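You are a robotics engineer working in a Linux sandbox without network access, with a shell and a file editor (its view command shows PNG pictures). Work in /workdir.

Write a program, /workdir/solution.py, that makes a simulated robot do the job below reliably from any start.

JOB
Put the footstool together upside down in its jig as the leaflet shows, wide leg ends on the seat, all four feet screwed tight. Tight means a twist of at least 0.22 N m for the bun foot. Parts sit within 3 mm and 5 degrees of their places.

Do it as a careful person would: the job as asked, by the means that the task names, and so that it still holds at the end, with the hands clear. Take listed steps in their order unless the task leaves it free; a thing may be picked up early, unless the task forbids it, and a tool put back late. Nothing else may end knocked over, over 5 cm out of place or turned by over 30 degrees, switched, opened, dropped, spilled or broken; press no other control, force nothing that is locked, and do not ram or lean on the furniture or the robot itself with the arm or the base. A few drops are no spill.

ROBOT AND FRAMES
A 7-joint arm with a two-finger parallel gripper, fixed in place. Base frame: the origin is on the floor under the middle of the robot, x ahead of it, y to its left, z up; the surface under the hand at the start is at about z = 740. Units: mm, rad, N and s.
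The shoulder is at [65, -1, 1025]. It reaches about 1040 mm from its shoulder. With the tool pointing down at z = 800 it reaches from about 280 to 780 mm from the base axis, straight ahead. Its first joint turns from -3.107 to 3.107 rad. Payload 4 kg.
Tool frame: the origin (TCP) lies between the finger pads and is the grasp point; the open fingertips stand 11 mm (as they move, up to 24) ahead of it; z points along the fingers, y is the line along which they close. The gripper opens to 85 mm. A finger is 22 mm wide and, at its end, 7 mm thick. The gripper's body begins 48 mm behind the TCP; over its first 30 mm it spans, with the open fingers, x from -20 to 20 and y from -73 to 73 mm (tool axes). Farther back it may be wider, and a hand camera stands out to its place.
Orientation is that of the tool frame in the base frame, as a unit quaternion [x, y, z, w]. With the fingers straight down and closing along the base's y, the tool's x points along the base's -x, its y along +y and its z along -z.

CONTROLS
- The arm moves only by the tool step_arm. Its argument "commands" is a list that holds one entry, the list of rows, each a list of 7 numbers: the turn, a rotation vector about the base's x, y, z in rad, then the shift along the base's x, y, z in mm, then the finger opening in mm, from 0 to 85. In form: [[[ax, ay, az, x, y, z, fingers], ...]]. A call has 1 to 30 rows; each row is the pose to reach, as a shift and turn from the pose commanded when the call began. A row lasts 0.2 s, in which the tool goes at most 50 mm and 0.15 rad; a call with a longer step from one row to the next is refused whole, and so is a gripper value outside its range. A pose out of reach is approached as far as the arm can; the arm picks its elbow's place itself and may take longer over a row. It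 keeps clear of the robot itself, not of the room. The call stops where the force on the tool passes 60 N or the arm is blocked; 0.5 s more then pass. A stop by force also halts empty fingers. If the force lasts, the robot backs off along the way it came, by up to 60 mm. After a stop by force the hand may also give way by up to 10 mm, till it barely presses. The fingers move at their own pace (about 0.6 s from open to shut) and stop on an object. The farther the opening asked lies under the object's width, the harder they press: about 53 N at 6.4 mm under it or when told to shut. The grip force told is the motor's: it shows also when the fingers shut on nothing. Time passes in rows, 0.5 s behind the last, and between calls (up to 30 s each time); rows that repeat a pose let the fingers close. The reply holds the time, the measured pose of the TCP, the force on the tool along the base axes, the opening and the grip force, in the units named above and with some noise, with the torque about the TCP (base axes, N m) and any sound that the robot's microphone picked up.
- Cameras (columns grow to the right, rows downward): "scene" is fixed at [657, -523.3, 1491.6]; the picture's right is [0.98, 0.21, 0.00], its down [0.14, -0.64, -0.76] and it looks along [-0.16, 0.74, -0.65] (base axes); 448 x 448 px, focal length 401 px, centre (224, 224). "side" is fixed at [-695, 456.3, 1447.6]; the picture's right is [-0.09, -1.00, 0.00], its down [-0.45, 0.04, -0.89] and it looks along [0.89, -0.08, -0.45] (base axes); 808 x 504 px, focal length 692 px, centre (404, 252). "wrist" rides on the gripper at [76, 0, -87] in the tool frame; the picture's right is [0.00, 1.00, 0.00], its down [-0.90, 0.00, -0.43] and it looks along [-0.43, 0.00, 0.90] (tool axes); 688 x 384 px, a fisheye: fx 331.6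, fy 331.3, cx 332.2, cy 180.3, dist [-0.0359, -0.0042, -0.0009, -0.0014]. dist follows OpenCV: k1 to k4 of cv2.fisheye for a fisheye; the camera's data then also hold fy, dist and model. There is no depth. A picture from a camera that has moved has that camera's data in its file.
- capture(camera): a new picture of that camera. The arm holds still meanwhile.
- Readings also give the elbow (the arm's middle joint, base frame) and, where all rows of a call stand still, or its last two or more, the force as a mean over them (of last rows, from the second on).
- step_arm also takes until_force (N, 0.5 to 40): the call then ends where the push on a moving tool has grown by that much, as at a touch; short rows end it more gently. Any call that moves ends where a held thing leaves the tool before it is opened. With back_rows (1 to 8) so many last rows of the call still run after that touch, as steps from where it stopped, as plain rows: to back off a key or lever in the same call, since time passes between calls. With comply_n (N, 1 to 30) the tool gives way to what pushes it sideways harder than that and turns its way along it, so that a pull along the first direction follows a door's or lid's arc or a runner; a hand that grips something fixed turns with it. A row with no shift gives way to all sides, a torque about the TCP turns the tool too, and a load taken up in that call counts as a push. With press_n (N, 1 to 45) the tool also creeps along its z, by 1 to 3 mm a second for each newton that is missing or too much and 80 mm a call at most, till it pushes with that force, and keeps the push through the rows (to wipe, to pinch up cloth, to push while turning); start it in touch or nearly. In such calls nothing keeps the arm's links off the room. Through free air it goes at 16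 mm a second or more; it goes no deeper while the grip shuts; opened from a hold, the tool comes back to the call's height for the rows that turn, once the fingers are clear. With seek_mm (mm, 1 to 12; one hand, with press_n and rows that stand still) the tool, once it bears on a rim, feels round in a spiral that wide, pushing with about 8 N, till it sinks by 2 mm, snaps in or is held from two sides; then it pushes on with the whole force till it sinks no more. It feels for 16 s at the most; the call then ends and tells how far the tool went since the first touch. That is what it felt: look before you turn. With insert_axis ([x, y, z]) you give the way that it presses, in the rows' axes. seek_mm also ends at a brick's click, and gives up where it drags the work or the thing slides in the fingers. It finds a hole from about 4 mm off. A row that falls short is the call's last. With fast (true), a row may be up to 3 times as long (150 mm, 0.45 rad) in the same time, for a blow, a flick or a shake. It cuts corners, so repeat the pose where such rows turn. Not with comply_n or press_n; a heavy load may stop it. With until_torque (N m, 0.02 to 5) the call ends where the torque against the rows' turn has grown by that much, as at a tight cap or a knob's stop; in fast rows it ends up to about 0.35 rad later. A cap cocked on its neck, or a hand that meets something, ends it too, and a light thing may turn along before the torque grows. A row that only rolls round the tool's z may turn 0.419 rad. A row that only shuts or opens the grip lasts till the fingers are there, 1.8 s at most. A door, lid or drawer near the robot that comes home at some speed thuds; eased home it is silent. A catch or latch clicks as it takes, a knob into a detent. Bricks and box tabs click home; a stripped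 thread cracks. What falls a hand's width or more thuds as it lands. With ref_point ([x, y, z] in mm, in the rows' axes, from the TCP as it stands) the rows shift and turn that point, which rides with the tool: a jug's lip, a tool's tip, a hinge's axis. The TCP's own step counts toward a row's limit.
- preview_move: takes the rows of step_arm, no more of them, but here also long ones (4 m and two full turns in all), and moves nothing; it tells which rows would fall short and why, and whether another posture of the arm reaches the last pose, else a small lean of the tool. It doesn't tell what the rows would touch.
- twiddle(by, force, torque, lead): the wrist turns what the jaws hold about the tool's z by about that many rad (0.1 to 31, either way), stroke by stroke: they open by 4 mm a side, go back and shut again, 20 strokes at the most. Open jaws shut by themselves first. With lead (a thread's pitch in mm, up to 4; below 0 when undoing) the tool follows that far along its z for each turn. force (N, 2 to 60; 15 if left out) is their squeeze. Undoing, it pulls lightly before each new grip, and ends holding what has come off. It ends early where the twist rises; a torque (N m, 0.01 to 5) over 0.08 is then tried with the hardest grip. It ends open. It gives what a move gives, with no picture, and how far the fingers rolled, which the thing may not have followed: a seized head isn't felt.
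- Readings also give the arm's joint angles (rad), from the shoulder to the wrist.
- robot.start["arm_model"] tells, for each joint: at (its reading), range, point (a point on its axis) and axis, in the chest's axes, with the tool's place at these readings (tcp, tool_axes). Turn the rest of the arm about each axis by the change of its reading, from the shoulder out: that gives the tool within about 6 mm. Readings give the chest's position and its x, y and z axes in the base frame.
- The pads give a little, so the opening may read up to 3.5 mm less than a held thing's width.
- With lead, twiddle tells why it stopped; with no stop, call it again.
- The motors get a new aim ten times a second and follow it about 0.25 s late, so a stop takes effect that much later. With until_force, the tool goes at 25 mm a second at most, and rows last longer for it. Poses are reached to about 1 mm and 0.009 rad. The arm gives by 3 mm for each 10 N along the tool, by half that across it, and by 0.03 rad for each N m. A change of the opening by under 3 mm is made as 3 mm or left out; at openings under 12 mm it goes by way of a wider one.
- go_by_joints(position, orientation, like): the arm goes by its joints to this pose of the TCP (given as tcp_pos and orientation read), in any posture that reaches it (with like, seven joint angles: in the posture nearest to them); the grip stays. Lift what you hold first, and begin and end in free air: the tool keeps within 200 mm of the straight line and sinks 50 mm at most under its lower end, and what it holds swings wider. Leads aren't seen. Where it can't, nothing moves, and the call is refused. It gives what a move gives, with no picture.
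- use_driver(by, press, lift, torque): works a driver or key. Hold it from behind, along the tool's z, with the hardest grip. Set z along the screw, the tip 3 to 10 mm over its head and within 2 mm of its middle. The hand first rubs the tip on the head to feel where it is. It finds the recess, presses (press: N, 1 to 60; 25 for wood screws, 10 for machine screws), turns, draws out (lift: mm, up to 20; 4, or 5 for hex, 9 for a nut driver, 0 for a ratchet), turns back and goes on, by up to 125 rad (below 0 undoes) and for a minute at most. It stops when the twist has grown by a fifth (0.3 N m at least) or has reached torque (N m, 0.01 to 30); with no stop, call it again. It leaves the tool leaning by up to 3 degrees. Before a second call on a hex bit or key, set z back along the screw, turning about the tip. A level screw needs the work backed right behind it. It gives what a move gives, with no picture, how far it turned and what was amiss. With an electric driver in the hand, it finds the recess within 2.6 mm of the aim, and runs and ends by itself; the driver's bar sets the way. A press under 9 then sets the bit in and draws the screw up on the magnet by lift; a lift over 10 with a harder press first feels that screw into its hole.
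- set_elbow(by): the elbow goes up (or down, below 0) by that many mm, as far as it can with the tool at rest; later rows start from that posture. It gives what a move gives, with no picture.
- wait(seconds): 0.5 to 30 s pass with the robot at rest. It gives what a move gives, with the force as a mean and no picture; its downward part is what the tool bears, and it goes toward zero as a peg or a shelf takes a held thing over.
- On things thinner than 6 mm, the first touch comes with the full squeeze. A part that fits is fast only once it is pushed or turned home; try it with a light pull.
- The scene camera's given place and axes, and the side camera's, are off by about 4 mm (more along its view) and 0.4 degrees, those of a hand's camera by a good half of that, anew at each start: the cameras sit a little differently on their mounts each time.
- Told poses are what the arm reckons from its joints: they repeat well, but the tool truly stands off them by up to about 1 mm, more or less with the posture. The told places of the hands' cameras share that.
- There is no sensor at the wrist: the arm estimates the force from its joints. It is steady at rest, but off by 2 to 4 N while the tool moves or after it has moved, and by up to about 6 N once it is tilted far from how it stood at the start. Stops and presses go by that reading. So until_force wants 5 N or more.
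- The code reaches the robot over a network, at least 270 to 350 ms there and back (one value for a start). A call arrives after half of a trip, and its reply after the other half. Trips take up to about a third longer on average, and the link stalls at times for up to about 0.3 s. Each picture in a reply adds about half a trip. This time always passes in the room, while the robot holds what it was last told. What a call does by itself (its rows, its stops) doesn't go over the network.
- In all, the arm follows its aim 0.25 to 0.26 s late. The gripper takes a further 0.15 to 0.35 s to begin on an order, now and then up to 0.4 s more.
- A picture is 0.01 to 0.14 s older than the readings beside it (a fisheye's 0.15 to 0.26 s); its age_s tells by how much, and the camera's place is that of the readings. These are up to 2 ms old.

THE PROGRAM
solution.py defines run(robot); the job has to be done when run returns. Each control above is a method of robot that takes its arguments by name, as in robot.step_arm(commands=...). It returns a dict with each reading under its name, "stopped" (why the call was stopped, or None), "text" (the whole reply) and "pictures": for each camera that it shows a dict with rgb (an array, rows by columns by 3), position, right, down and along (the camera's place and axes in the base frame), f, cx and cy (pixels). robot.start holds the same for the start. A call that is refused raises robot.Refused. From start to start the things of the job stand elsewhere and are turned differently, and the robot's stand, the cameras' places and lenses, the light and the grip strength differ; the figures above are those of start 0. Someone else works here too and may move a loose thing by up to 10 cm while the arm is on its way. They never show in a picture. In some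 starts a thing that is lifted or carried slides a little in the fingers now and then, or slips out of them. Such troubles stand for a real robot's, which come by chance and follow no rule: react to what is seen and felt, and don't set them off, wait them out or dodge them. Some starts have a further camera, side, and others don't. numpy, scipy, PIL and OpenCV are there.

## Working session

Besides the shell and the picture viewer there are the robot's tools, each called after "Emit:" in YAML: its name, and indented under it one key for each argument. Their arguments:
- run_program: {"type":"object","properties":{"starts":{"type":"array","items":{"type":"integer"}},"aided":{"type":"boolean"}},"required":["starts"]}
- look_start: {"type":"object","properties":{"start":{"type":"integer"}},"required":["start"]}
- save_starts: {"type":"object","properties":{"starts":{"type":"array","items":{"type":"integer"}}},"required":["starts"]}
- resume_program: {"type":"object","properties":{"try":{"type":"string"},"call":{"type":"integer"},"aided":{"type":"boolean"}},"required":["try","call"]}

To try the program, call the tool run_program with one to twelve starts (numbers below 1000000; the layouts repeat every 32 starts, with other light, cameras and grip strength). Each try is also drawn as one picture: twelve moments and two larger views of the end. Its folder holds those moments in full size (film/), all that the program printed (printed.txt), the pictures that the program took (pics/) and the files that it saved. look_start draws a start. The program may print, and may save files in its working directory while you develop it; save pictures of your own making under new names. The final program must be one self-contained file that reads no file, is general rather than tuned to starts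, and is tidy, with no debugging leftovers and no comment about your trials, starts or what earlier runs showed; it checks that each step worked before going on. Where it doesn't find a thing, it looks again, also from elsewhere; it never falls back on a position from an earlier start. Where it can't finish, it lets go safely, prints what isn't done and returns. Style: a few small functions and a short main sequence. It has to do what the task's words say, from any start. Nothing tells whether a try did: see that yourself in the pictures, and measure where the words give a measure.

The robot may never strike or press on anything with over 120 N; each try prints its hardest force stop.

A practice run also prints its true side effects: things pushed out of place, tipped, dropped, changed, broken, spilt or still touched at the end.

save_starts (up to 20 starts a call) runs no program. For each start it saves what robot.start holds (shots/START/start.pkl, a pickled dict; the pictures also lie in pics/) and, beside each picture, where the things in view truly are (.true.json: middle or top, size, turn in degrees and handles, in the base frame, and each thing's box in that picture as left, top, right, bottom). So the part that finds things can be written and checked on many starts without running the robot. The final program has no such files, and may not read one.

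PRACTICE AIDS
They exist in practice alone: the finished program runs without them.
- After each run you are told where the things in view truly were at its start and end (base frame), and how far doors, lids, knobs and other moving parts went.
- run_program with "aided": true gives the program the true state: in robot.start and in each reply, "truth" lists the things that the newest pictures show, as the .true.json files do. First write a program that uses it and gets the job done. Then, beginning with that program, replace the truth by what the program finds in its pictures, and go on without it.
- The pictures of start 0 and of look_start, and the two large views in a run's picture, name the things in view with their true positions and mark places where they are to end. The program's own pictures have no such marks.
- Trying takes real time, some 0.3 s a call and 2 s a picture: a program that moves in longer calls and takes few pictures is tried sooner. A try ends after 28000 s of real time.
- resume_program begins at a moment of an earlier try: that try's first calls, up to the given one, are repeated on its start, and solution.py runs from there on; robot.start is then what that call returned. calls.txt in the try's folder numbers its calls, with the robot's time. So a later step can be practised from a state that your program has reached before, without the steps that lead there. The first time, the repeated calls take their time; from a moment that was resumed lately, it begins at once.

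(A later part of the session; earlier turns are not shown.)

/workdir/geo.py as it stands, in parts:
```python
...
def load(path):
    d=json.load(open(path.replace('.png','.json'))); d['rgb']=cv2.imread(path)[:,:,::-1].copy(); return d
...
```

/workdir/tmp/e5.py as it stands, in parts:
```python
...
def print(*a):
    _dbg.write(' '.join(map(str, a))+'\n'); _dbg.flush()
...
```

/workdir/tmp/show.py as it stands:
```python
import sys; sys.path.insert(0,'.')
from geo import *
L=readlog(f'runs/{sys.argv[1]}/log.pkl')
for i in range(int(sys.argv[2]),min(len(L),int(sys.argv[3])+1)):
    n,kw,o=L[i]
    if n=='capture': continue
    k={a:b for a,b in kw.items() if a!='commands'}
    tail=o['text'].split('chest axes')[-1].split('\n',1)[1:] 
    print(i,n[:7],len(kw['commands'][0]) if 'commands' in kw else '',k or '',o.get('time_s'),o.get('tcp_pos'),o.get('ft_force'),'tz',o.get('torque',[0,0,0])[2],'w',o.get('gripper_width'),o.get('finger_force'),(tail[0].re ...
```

View /workdir/start0/pics/000_scene.png

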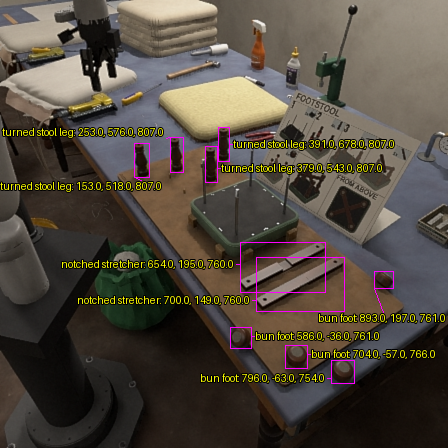

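```bash
cd /workdir && cat runs/010_start9/dbg.txt | cut -c1-330 && python3 tmp/show.py 010_start9 0 80 260 | cut -c1-420
```

```text
    ([538.0, -106.0, 968.0], 87.0, 3)
[4] down 1.2 193.3 [538.5, -106.8, 976.8] F [-0.9, 0.2, 1.2] T [0.07, 0.07, -0.06] w 41.2 stopped in row 4: the force on the tool changed by 
    ([538.0, -106.0, 962.0], 87.0, 3)
[6] seek 210.8 [539.8, -110.1, 967.6] F [1.2, 1.7, -1.4] T [0.0, -0.07, -0.1] w 41.2 stopped in row 2: it sank and bears again, or is h {'mean force': [-1.0, 0.88, 7.35], 'the tool went since the first touch': [1.1, -3.3, -9.5]}
    ([540.0, -110.0, 953.0], 87.0, 0)
    ([538.0, -106.0, 968.0], 87.0, 2)
[11] down 2.2 215.8 [538.1, -105.7, 976.6] F [-0.4, 0.5, 0.3] T [0.07, 0.28, -0.1] w 41.2 stopped in row 4: the force on the tool changed by 
    ([538.0, -106.0, 962.0], 87.0, 2)
[13] seek 224.5 [539.7, -110.1, 967.2] F [0.5, 0.5, 1.0] T [0.07, 0.2, 0.04] w 41.2 stopped in row 2: it sank and bears again, or is h {'mean force': [-0.92, 1.17, 6.58], 'the tool went since the first touch': [1.5, -4.1, -9.4]}
    ([540.0, -110.0, 953.0], 87.0, 0)
    ([538.0, -104.0, 968.0], 88.0, 1)
[18] down 3.5 229.4 [538.4, -104.5, 976.6] F [-0.5, 0.6, -0.1] T [0.04, 0.1, -0.04] w 41.2 stopped in row 4: the force on the tool changed by 
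    ([538.0, -104.0, 962.0], 88.0, 2)
[20] seek 238.2 [539.9, -109.9, 967.5] F [-0.7, 0.6, 1.5] T [0.24, -0.14, 0.04] w 41.2 stopped in row 2: it sank and bears again, or is h {'mean force': [-0.93, 1.08, 6.51], 'the tool went since the first touch': [1.2, -5.3, -9.4]}
    ([540.0, -110.0, 953.0], 88.0, 0)
[22] roll 3.4 {'until_torque': 0.5} 242.6 [539.4, -109.4, 966.8] F [-4.2, 0.0, -1.0] T [0.2, 0.09, -0.01] w 41.2  
    39.5 -2.599 [0.524, -6.283] None 51
    ([540.0, -110.0, 952.0], -107.0, 0)
[24] back 250.9 [540.1, -109.5, 966.8] F [-0.7, -0.1, -0.6] T [0.21, -0.1, -0.11] w 42.0  
17.8
[25] roll 6.8 {'until_torque': 0.5} 257.3 [539.9, -109.9, 965.4] F [-1.5, 1.1, -0.1] T [-0.02, 0.14, -0.11] w 42.0  
    17.4 -2.594 [0.524, -6.283] None 72
    ([540.0, -110.0, 951.0], -137.0, 0)
[27] back 265.9 [540.0, -109.9, 965.2] F [-0.7, 0.6, 0.6] T [0.12, 0.08, -0.17] w 42.0  
18.8
[28] roll 6.8 {'until_torque': 0.5} 273.7 [539.5, -109.9, 963.9] F [-0.3, 0.8, 0.4] T [-0.15, 0.39, -0.13] w 42.0  
    18.4 -2.627 [0.524, -6.283] None 98
    ([540.0, -110.0, 950.0], -166.0, 0)
[30] back 282.3 [539.7, -109.9, 963.4] F [-0.6, 0.0, -0.8] T [0.15, -0.01, -0.02] w 41.2  
18.4
[31] roll 6.8 {'until_torque': 0.5} 288.8 [539.7, -109.6, 962.1] F [-1.0, 0.1, 1.0] T [0.08, 0.23, -0.2] w 41.2  
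    18.5 -2.587 [0.524, -6.283] None 80
    ([540.0, -110.0, 948.0], 164.0, 0)
[33] back 297.3 [540.5, -109.7, 962.2] F [2.6, 1.1, 0.0] T [-0.02, 0.25, -0.15] w 42.0  
18.0
[34] roll 6.8 {'until_torque': 0.5} 299.7 [539.6, -109.5, 961.6] F [-0.9, 0.6, 0.5] T [-0.02, 0.13, -0.42] w 41.5 stopped in row 6: the torque grew by the amount as 
    18.5 1.463 [5.585, -2.269] stopped in row 6: the torque grew by the amount asked; the commanded pose is now the measured one 30
    ([540.0, -110.0, 948.0], 72.0, 0)
[36] twiddle 0.3 312.6 [539.6, -109.6, 961.9] F [-0.7, 1.4, -1.0] T [-0.26, 0.07, -0.14] w 62.3 the twist at the wrist rose to the torque asked fo {'mean force': [-0.5, 0.83, -1.07], 'fingers rolled': 0.0, 'strokes': 2}
the twist at the wrist rose to the torque asked for
    ([540.0, -110.0, 948.0], 66.0, 0)
[38] twiddle 0.45 325.9 [539.5, -109.8, 962.0] F [0.1, 0.5, -1.3] T [0.07, 0.24, 0.03] w 61.2 the twist at the wrist rose to the torque asked fo {'mean force': [0.06, 0.71, -1.27], 'fingers rolled': 0.0, 'strokes': 2}
the twist at the wrist rose to the torque asked for
    ([540.0, -110.0, 948.0], 64.0, 0)
[40] twiddle 0.6 338.9 [539.6, -109.7, 962.2] F [-0.7, 0.3, -0.2] T [0.08, -0.04, -0.26] w 61.2 the twist at the wrist rose to the torque asked fo {'mean force': [-0.64, 0.32, -0.12], 'fingers rolled': 0.017, 'strokes': 2}
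the twist at the wrist rose to the torque asked for
    ([540.0, -110.0, 948.0], 61.0, 0)
[42] twiddle 0.8 347.3 [541.1, -109.8, 962.3] F [0.6, 0.7, 0.1] T [-0.04, 0.25, 0.07] w 62.1  {'mean force': [0.36, 0.62, -0.09], 'fingers rolled': 0.995, 'strokes': 1}
None
    ([540.0, -110.0, 948.0], 58.0, 0)
[44] twiddle 1.1 365.2 [540.4, -110.9, 962.2] F [-0.1, 0.3, -0.9] T [0.13, 0.06, -0.11] w 62.3  {'mean force': [-0.44, 0.1, -0.95], 'fingers rolled': 0.995, 'strokes': 2}
None
    ([539.0, -110.0, 948.0], 57.0, 0)
[46] twiddle 1.6 373.6 [539.2, -113.7, 962.4] F [-1.1, 0.7, -0.2] T [-0.07, -0.19, -0.19] w 61.5  {'mean force': [-1.34, 0.33, -0.24], 'fingers rolled': 0.995, 'strokes': 1}
None
    ([539.0, -110.0, 948.0], 56.0, 0)
0 start   188.8 [538.4, -108.3, 967.4] [-0.3, 0.0, 0.5] tz -0.19 w 41.2 39.0 
1 step_ar 1  190.1 [537.9, -108.2, 983.6] [0.5, 0.8, -0.2] tz -0.04 w 41.2 39.1 
2 step_ar 1  191.2 [538.0, -106.8, 982.2] [1.2, 0.5, -0.6] tz 0.06 w 41.2 40.0 
4 step_ar 5 {'until_force': 7} 193.3 [538.5, -106.8, 976.8] [-0.9, 0.2, 1.2] tz -0.06 w 41.2 39.3 stopped in row 4: the force on the tool changed by as much as was asked; the commanded pose now lies on the row's line, as far along as the tool got
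6 step_ar 2 {'press_n': 8, 'seek_mm': 4} 210.8 [539.8, -110.1, 967.6] [1.2, 1.7, -1.4] tz -0.1 w 41.2 39.9 stopped in row 2: it sank and bears again, or is held from two sides; the commanded pose is now the measured one
8 step_ar 1  212.5 [539.7, -111.0, 984.4] [-0.7, 0.3, -0.4] tz -0.03 w 41.2 39.6 
9 step_ar 1  213.5 [537.8, -105.7, 982.9] [0.0, -0.7, -0.5] tz -0.18 w 41.2 39.3 
11 step_ar 5 {'until_force': 7} 215.8 [538.1, -105.7, 976.6] [-0.4, 0.5, 0.3] tz -0.1 w 41.2 39.9 stopped in row 4: the force on the tool changed by as much as was asked; the commanded pose now lies on the row's line, as far along as the tool got
13 step_ar 2 {'press_n': 8, 'seek_mm': 4} 224.5 [539.7, -110.1, 967.2] [0.5, 0.5, 1.0] tz 0.04 w 41.2 39.0 stopped in row 2: it sank and bears again, or is held from two sides; the commanded pose is now the measured one
15 step_ar 1  226.3 [540.0, -110.1, 983.9] [-0.4, 1.0, -0.6] tz -0.01 w 41.2 39.0 
16 step_ar 1  227.3 [538.5, -104.4, 982.3] [-0.1, 0.1, -1.7] tz -0.15 w 41.2 38.8 
18 step_ar 5 {'until_force': 7} 229.4 [538.4, -104.5, 976.6] [-0.5, 0.6, -0.1] tz -0.04 w 41.2 39.4 stopped in row 4: the force on the tool changed by as much as was asked; the commanded pose now lies on the row's line, as far along as the tool got
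20 step_ar 2 {'press_n': 8, 'seek_mm': 4} 238.2 [539.9, -109.9, 967.5] [-0.7, 0.6, 1.5] tz 0.04 w 41.2 39.3 stopped in row 2: it sank and bears again, or is held from two sides; the commanded pose is now the measured one
22 step_ar 9 {'until_torque': 0.5} 242.6 [539.4, -109.4, 966.8] [-4.2, 0.0, -1.0] tz -0.01 w 41.2 39.5 
24 step_ar 19  250.9 [540.1, -109.5, 966.8] [-0.7, -0.1, -0.6] tz -0.11 w 42.0 17.8 
25 step_ar 17 {'until_torque': 0.5} 257.3 [539.9, -109.9, 965.4] [-1.5, 1.1, -0.1] tz -0.11 w 42.0 17.4 
27 step_ar 19  265.9 [540.0, -109.9, 965.2] [-0.7, 0.6, 0.6] tz -0.17 w 42.0 18.8 
28 step_ar 17 {'until_torque': 0.5} 273.7 [539.5, -109.9, 963.9] [-0.3, 0.8, 0.4] tz -0.13 w 42.0 18.4 
30 step_ar 19  282.3 [539.7, -109.9, 963.4] [-0.6, 0.0, -0.8] tz -0.02 w 41.2 18.4 
31 step_ar 17 {'until_torque': 0.5} 288.8 [539.7, -109.6, 962.1] [-1.0, 0.1, 1.0] tz -0.2 w 41.2 18.5 
33 step_ar 19  297.3 [540.5, -109.7, 962.2] [2.6, 1.1, 0.0] tz -0.15 w 42.0 18.0 
34 step_ar 17 {'until_torque': 0.5} 299.7 [539.6, -109.5, 961.6] [-0.9, 0.6, 0.5] tz -0.42 w 41.5 18.5 stopped in row 6: the torque grew by the amount asked; the commanded pose is now the measured one
36 twiddle  {'by': 1, 'force': 25, 'torque': 0.3, 'lead': 1.25} 312.6 [539.6, -109.6, 961.9] [-0.7, 1.4, -1.0] tz -0.14 w 62.3 0.1 fingers rolled: 0.0 | strokes: 2 | stopped: the twist at the wrist rose to the torque asked for
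38 twiddle  {'by': 1, 'force': 25, 'torque': 0.45, 'lead': 1.25} 325.9 [539.5, -109.8, 962.0] [0.1, 0.5, -1.3] tz 0.03 w 61.2 0.0 fingers rolled: 0.0 | strokes: 2 | stopped: the twist at the wrist rose to the torque asked for
40 twiddle  {'by': 1, 'force': 25, 'torque': 0.6, 'lead': 1.25} 338.9 [539.6, -109.7, 962.2] [-0.7, 0.3, -0.2] tz -0.26 w 61.2 0.1 fingers rolled: 0.017 | strokes: 2 | stopped: the twist at the wrist rose to the torque asked for
42 twiddle  {'by': 1, 'force': 25, 'torque': 0.8, 'lead': 1.25} 347.3 [541.1, -109.8, 962.3] [0.6, 0.7, 0.1] tz 0.07 w 62.1 0.1 fingers rolled: 0.995 | strokes: 1
44 twiddle  {'by': 1, 'force': 25, 'torque': 1.1, 'lead': 1.25} 365.2 [540.4, -110.9, 962.2] [-0.1, 0.3, -0.9] tz -0.11 w 62.3 0.1 fingers rolled: 0.995 | strokes: 2
46 twiddle  {'by': 1, 'force': 25, 'torque': 1.6, 'lead': 1.25} 373.6 [539.2, -113.7, 962.4] [-1.1, 0.7, -0.2] tz -0.19 w 61.5 0.0 fingers rolled: 0.995 | strokes: 1
```

```bash
cd /workdir && cat runs/007_start22/dbg.txt | cut -c1-300 | tail -62; python3 - <<'E'
import pickle
d=pickle.load(open('shots/0/start.pkl','rb'))
for k,v in d.items():
    if k not in('pictures','text'): print(k,v)
print(d['pictures'].keys(), d['pictures']['wrist'].keys())
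E
```

```text
[2] home 8.5 [385.8, 340.2, 1102.4] F [1.2, 0.4, 0.6] T [-0.13, 0.07, -0.04] w 85.2  
[13] at 25.7 [275.0, 558.0, 856.3] F [1.6, -0.4, 0.9] T [0.14, 0.06, -0.13] w 55.2  
[15] grip 28.4 [275.1, 557.8, 855.8] F [1.6, -0.4, 0.6] T [0.1, 0.13, -0.13] w 29.2  {'mean force': [1.64, -0.37, 0.4]}
([275.0, 558.0, 807.0], -174.0, 0) lean 0
[19] over 35.8 [527.9, 374.5, 1059.4] F [-0.1, -0.3, -0.5] T [0.05, -0.04, -0.17] w 29.2  
([528.0, 375.0, 1011.0], 156.0, 0) [527.53 374.92 948.  ]
[21] down 38.2 [527.9, 374.3, 1037.9] F [0.8, 0.2, 0.6] T [-0.04, -0.04, 0.01] w 29.2  
[22] down2 40.1 [528.3, 374.9, 912.9] F [0.6, 0.6, 0.5] T [-0.07, -0.07, -0.02] w 29.2  
([528.0, 375.0, 863.0], 156.0, 0)
[29] at 52.4 [356.9, 620.7, 855.0] F [0.9, -1.4, 0.1] T [0.1, -0.01, -0.06] w 55.6  
[31] grip 55.0 [356.9, 620.7, 855.4] F [0.6, -1.4, 0.4] T [0.1, -0.03, -0.05] w 29.2  {'mean force': [0.72, -1.45, 0.46]}
([357.0, 620.0, 807.0], 16.0, 0) lean 0.05
[35] over 62.1 [416.8, 264.8, 1058.9] F [0.6, 1.1, -0.9] T [-0.11, 0.03, -0.01] w 29.6  
([445.0, 288.0, 1029.0], 14.0, 58) [417.22 264.61 948.  ]
[37] down 65.3 [418.0, 264.3, 1037.9] F [0.5, -0.7, -0.6] T [0.12, 0.03, -0.03] w 29.6  
[38] down2 67.2 [419.7, 268.6, 915.5] F [4.4, 5.3, 4.9] T [0.19, -0.05, -0.01] w 28.9  
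([529.0, 371.0, 862.0], 172.0, 7)
[45] at 79.1 [172.4, 510.9, 856.4] F [-0.3, 0.6, 0.7] T [-0.03, -0.22, 0.03] w 54.9  
[47] grip 81.7 [172.7, 511.2, 857.1] F [0.0, 0.7, 0.8] T [-0.06, -0.2, 0.05] w 29.2  {'mean force': [-0.03, 0.74, 0.84]}
([173.0, 511.0, 807.0], -29.0, 0) lean 0
[51] over 87.4 [415.5, 486.5, 1069.5] F [-2.4, 2.5, 11.5] T [0.34, -0.37, 0.01] w 29.2  
([416.0, 489.0, 1020.0], -52.0, 3) [417.22 485.23 948.  ]
[53] down 89.4 [415.8, 486.0, 1069.5] F [0.0, 1.7, 0.6] T [-0.22, 0.1, -0.02] w 29.2 stopped in row 3: the force on the tool changed by 
[54] seek 106.9 [420.5, 485.2, 1066.7] F [-0.6, 3.3, 8.0] T [0.3, 0.15, -0.05] w 29.2  {'mean force': [-0.15, -0.03, 7.33], 'the tool went since the first touch': [4.8, -1.0, -2.3]}
[55] down2 109.5 [419.7, 482.3, 928.5] F [-0.8, -1.8, 2.5] T [0.14, 0.03, -0.24] w 0.0 stopped in row 7: the force on the tool passed its {'stops so far': '1, the hardest at 60 N'}
([386.0, 470.0, 830.0], -152.0, 89)
[62] at 117.5 [385.8, 469.8, 878.4] F [0.8, -0.6, 0.8] T [0.28, 0.0, -0.1] w 55.6  {'stops so far': '1, the hardest at 60 N'}
[64] grip 119.9 [385.9, 469.7, 878.9] F [0.8, -0.6, 0.3] T [0.29, 0.02, -0.06] w 0.0  {'mean force': [0.75, -0.49, 0.31], 'stops so far': '1, the hardest at 60 N'}
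([386.0, 469.0, 830.0], -158.0, 91) lean 0
[71] at 129.7 [385.7, 468.9, 878.5] F [1.1, 0.0, -0.8] T [0.08, 0.11, -0.05] w 55.6  {'stops so far': '1, the hardest at 60 N'}
[73] grip 131.9 [385.8, 468.8, 879.0] F [0.8, 0.2, -0.6] T [0.06, 0.09, -0.05] w 0.0  {'mean force': [0.75, 0.34, -0.6], 'stops so far': '1, the hardest at 60 N'}
([386.0, 469.0, 830.0], -158.0, 91) lean 0
[80] at 140.2 [386.1, 468.7, 878.9] F [-0.6, -0.3, 0.7] T [0.11, -0.22, -0.06] w 54.9  {'stops so far': '1, the hardest at 60 N'}
[82] grip 142.4 [386.0, 468.9, 879.3] F [-0.7, -0.1, 0.6] T [0.08, -0.23, -0.06] w 0.0  {'mean force': [-0.61, -0.23, 0.64], 'stops so far': '1, the hardest at 60 N'}
([386.0, 469.0, 830.0], -158.0, 91) lean 0
[89] at 150.4 [386.3, 469.1, 878.6] F [-0.3, -0.3, 0.7] T [0.06, -0.19, -0.08] w 55.2  {'stops so far': '1, the hardest at 60 N'}
[91] grip 152.7 [386.4, 468.9, 879.0] F [-0.5, -0.3, 0.5] T [0.06, -0.23, -0.08] w 0.0  {'mean force': [-0.4, -0.33, 0.47], 'stops so far': '1, the hardest at 60 N'}
([386.0, 469.0, 830.0], -158.0, 91) lean 0
[98] at 162.3 [385.7, 468.5, 879.2] F [-0.2, -1.4, 0.6] T [0.15, -0.21, -0.06] w 55.6  {'stops so far': '1, the hardest at 60 N'}
[100] grip 164.6 [385.8, 468.3, 879.6] F [-0.3, -1.7, 0.5] T [0.18, -0.21, -0.06] w 0.0  {'mean force': [-0.25, -1.65, 0.44], 'stops so far': '1, the hardest at 60 N'}
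([386.0, 469.0, 830.0], -158.0, 91) lean 0
stopped None
time_s 0.0
tcp_pos [143.8, 403.1, 1109.8]
orientation [-0.001, 1.0, 0.002, 0.0]
ft_force [0.0, 0.0, 0.0]
torque [0.0, 0.0, 0.0]
gripper_width 85.1
finger_force 0.1
joint angles [1.415, 0.23, 0.072, 1.389, -0.017, 1.52, 1.798]
elbow [80.0, 95.0, 1434.1]
chest position [0.1, 0.1, 1024.9]
chest axes [[1.0, 0.0004, 0.0], [-0.0004, 1.0, 0.0], [0.0, 0.0, 1.0]]
arm_model {'at': [1.41494, 0.23038, 0.07086, 1.38841, -0.01658, 1.52001, 1.79734], 'range': [[-3.05433, 3.05433], [-2.19911, 2.19911], [-3.05433, 3.05433], [0.03491, 2.53073], [-3.05433, 3.05433], [-2.04204, 2.04204], [-3.05433, 3.05433]], 'point': [[60.0, 0.0, -128.4], [65.3, -0.8, 0.0], [79.1, 45.6, 204.8], [80.3, 94.5, 409.5], [120.7, 298.9, 399.5], [144.2, 402.0, 394.5], [144.1, 402.6, 227.1]], 'axis': [[0.0, 0.0, 1.0], [-0.9879, 0.1553, 0.0], [-0.0355, -0.2256, -0.9736], [-0.9747, 0.2229, -0.0162], [-0.2234, -0.9736, 0.0475], [-0.9747, 0.2237, 0.0005], [-0.0003, -0.0034, 1.0]], 'slides': [False, False, False, False, False, False, False], 'tcp': [144.1, 403.1, 85.0], 'tool_axes': [[-1.0, -0.0009, -0.0003], [-0.0009, 1.0, 0.0034], [0.0003, 0.0034, -1.0]]}
dict_keys(['scene', 'wrist', 'side']) dict_keys(['position', 'right', 'down', 'along', 'f', 'cx', 'cy', 'fy', 'dist', 'model', 'age_s', 'rgb'])
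```

```bash
cd /workdir && python3 tmp/show.py 007_start22 28 40 260 | cut -c1-420; cat runs/007_start9/printed.txt | cut -c1-400 | head -30; python3 tmp/show.py 007_start24 100 200 200 | grep -i -E "twiddle" | cut -c1-330
```

```text
29 step_ar 3  52.4 [356.9, 620.7, 855.0] [0.9, -1.4, 0.1] tz -0.06 w 55.6 0.1 
31 step_ar 1  55.0 [356.9, 620.7, 855.4] [0.6, -1.4, 0.4] tz -0.05 w 29.2 42.4 
33 step_ar 5  57.7 [356.5, 619.1, 1019.4] [1.7, 0.1, -0.2] tz -0.14 w 29.2 42.8 
34 step_ar 9  61.1 [416.5, 264.0, 1074.2] [0.6, 0.4, -0.8] tz -0.11 w 29.6 43.1 
35 step_ar 1  62.1 [416.8, 264.8, 1058.9] [0.6, 1.1, -0.9] tz -0.01 w 29.6 42.9 
37 step_ar 5 {'until_force': 7} 65.3 [418.0, 264.3, 1037.9] [0.5, -0.7, -0.6] tz -0.03 w 29.6 42.9 
38 step_ar 5  67.2 [419.7, 268.6, 915.5] [4.4, 5.3, 4.9] tz -0.01 w 28.9 42.8 
39 step_ar 1  69.2 [420.1, 268.4, 915.4] [1.2, 0.5, 1.4] tz -0.05 w 54.9 0.1 
40 step_ar 2  71.2 [417.2, 264.6, 1006.7] [-0.3, -1.2, -0.5] tz -0.11 w 54.9 0.1 
Traceback (most recent call last):
  File "solution.py", line 180, in run
    o = a.read(a.r.twiddle(by=20, force=25, torque=0.4, lead=1.25), 1); a.g = o['gripper_width']; a.say('twiddle'); print(o['text'].split('chest axes')[1].split('\n', 1)[-1], o['joint angles'])
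               ~~~~~~~~~~~^^^^^^^^^^^^^^^^^^^^^^^^^^^^^^^^^^^^^^^^
  File "solution.py", line 29, in call
    o = getattr(s.r, name)(**kw); s.n += 1
Refused: the controller broke the call off; the robot may have moved
```

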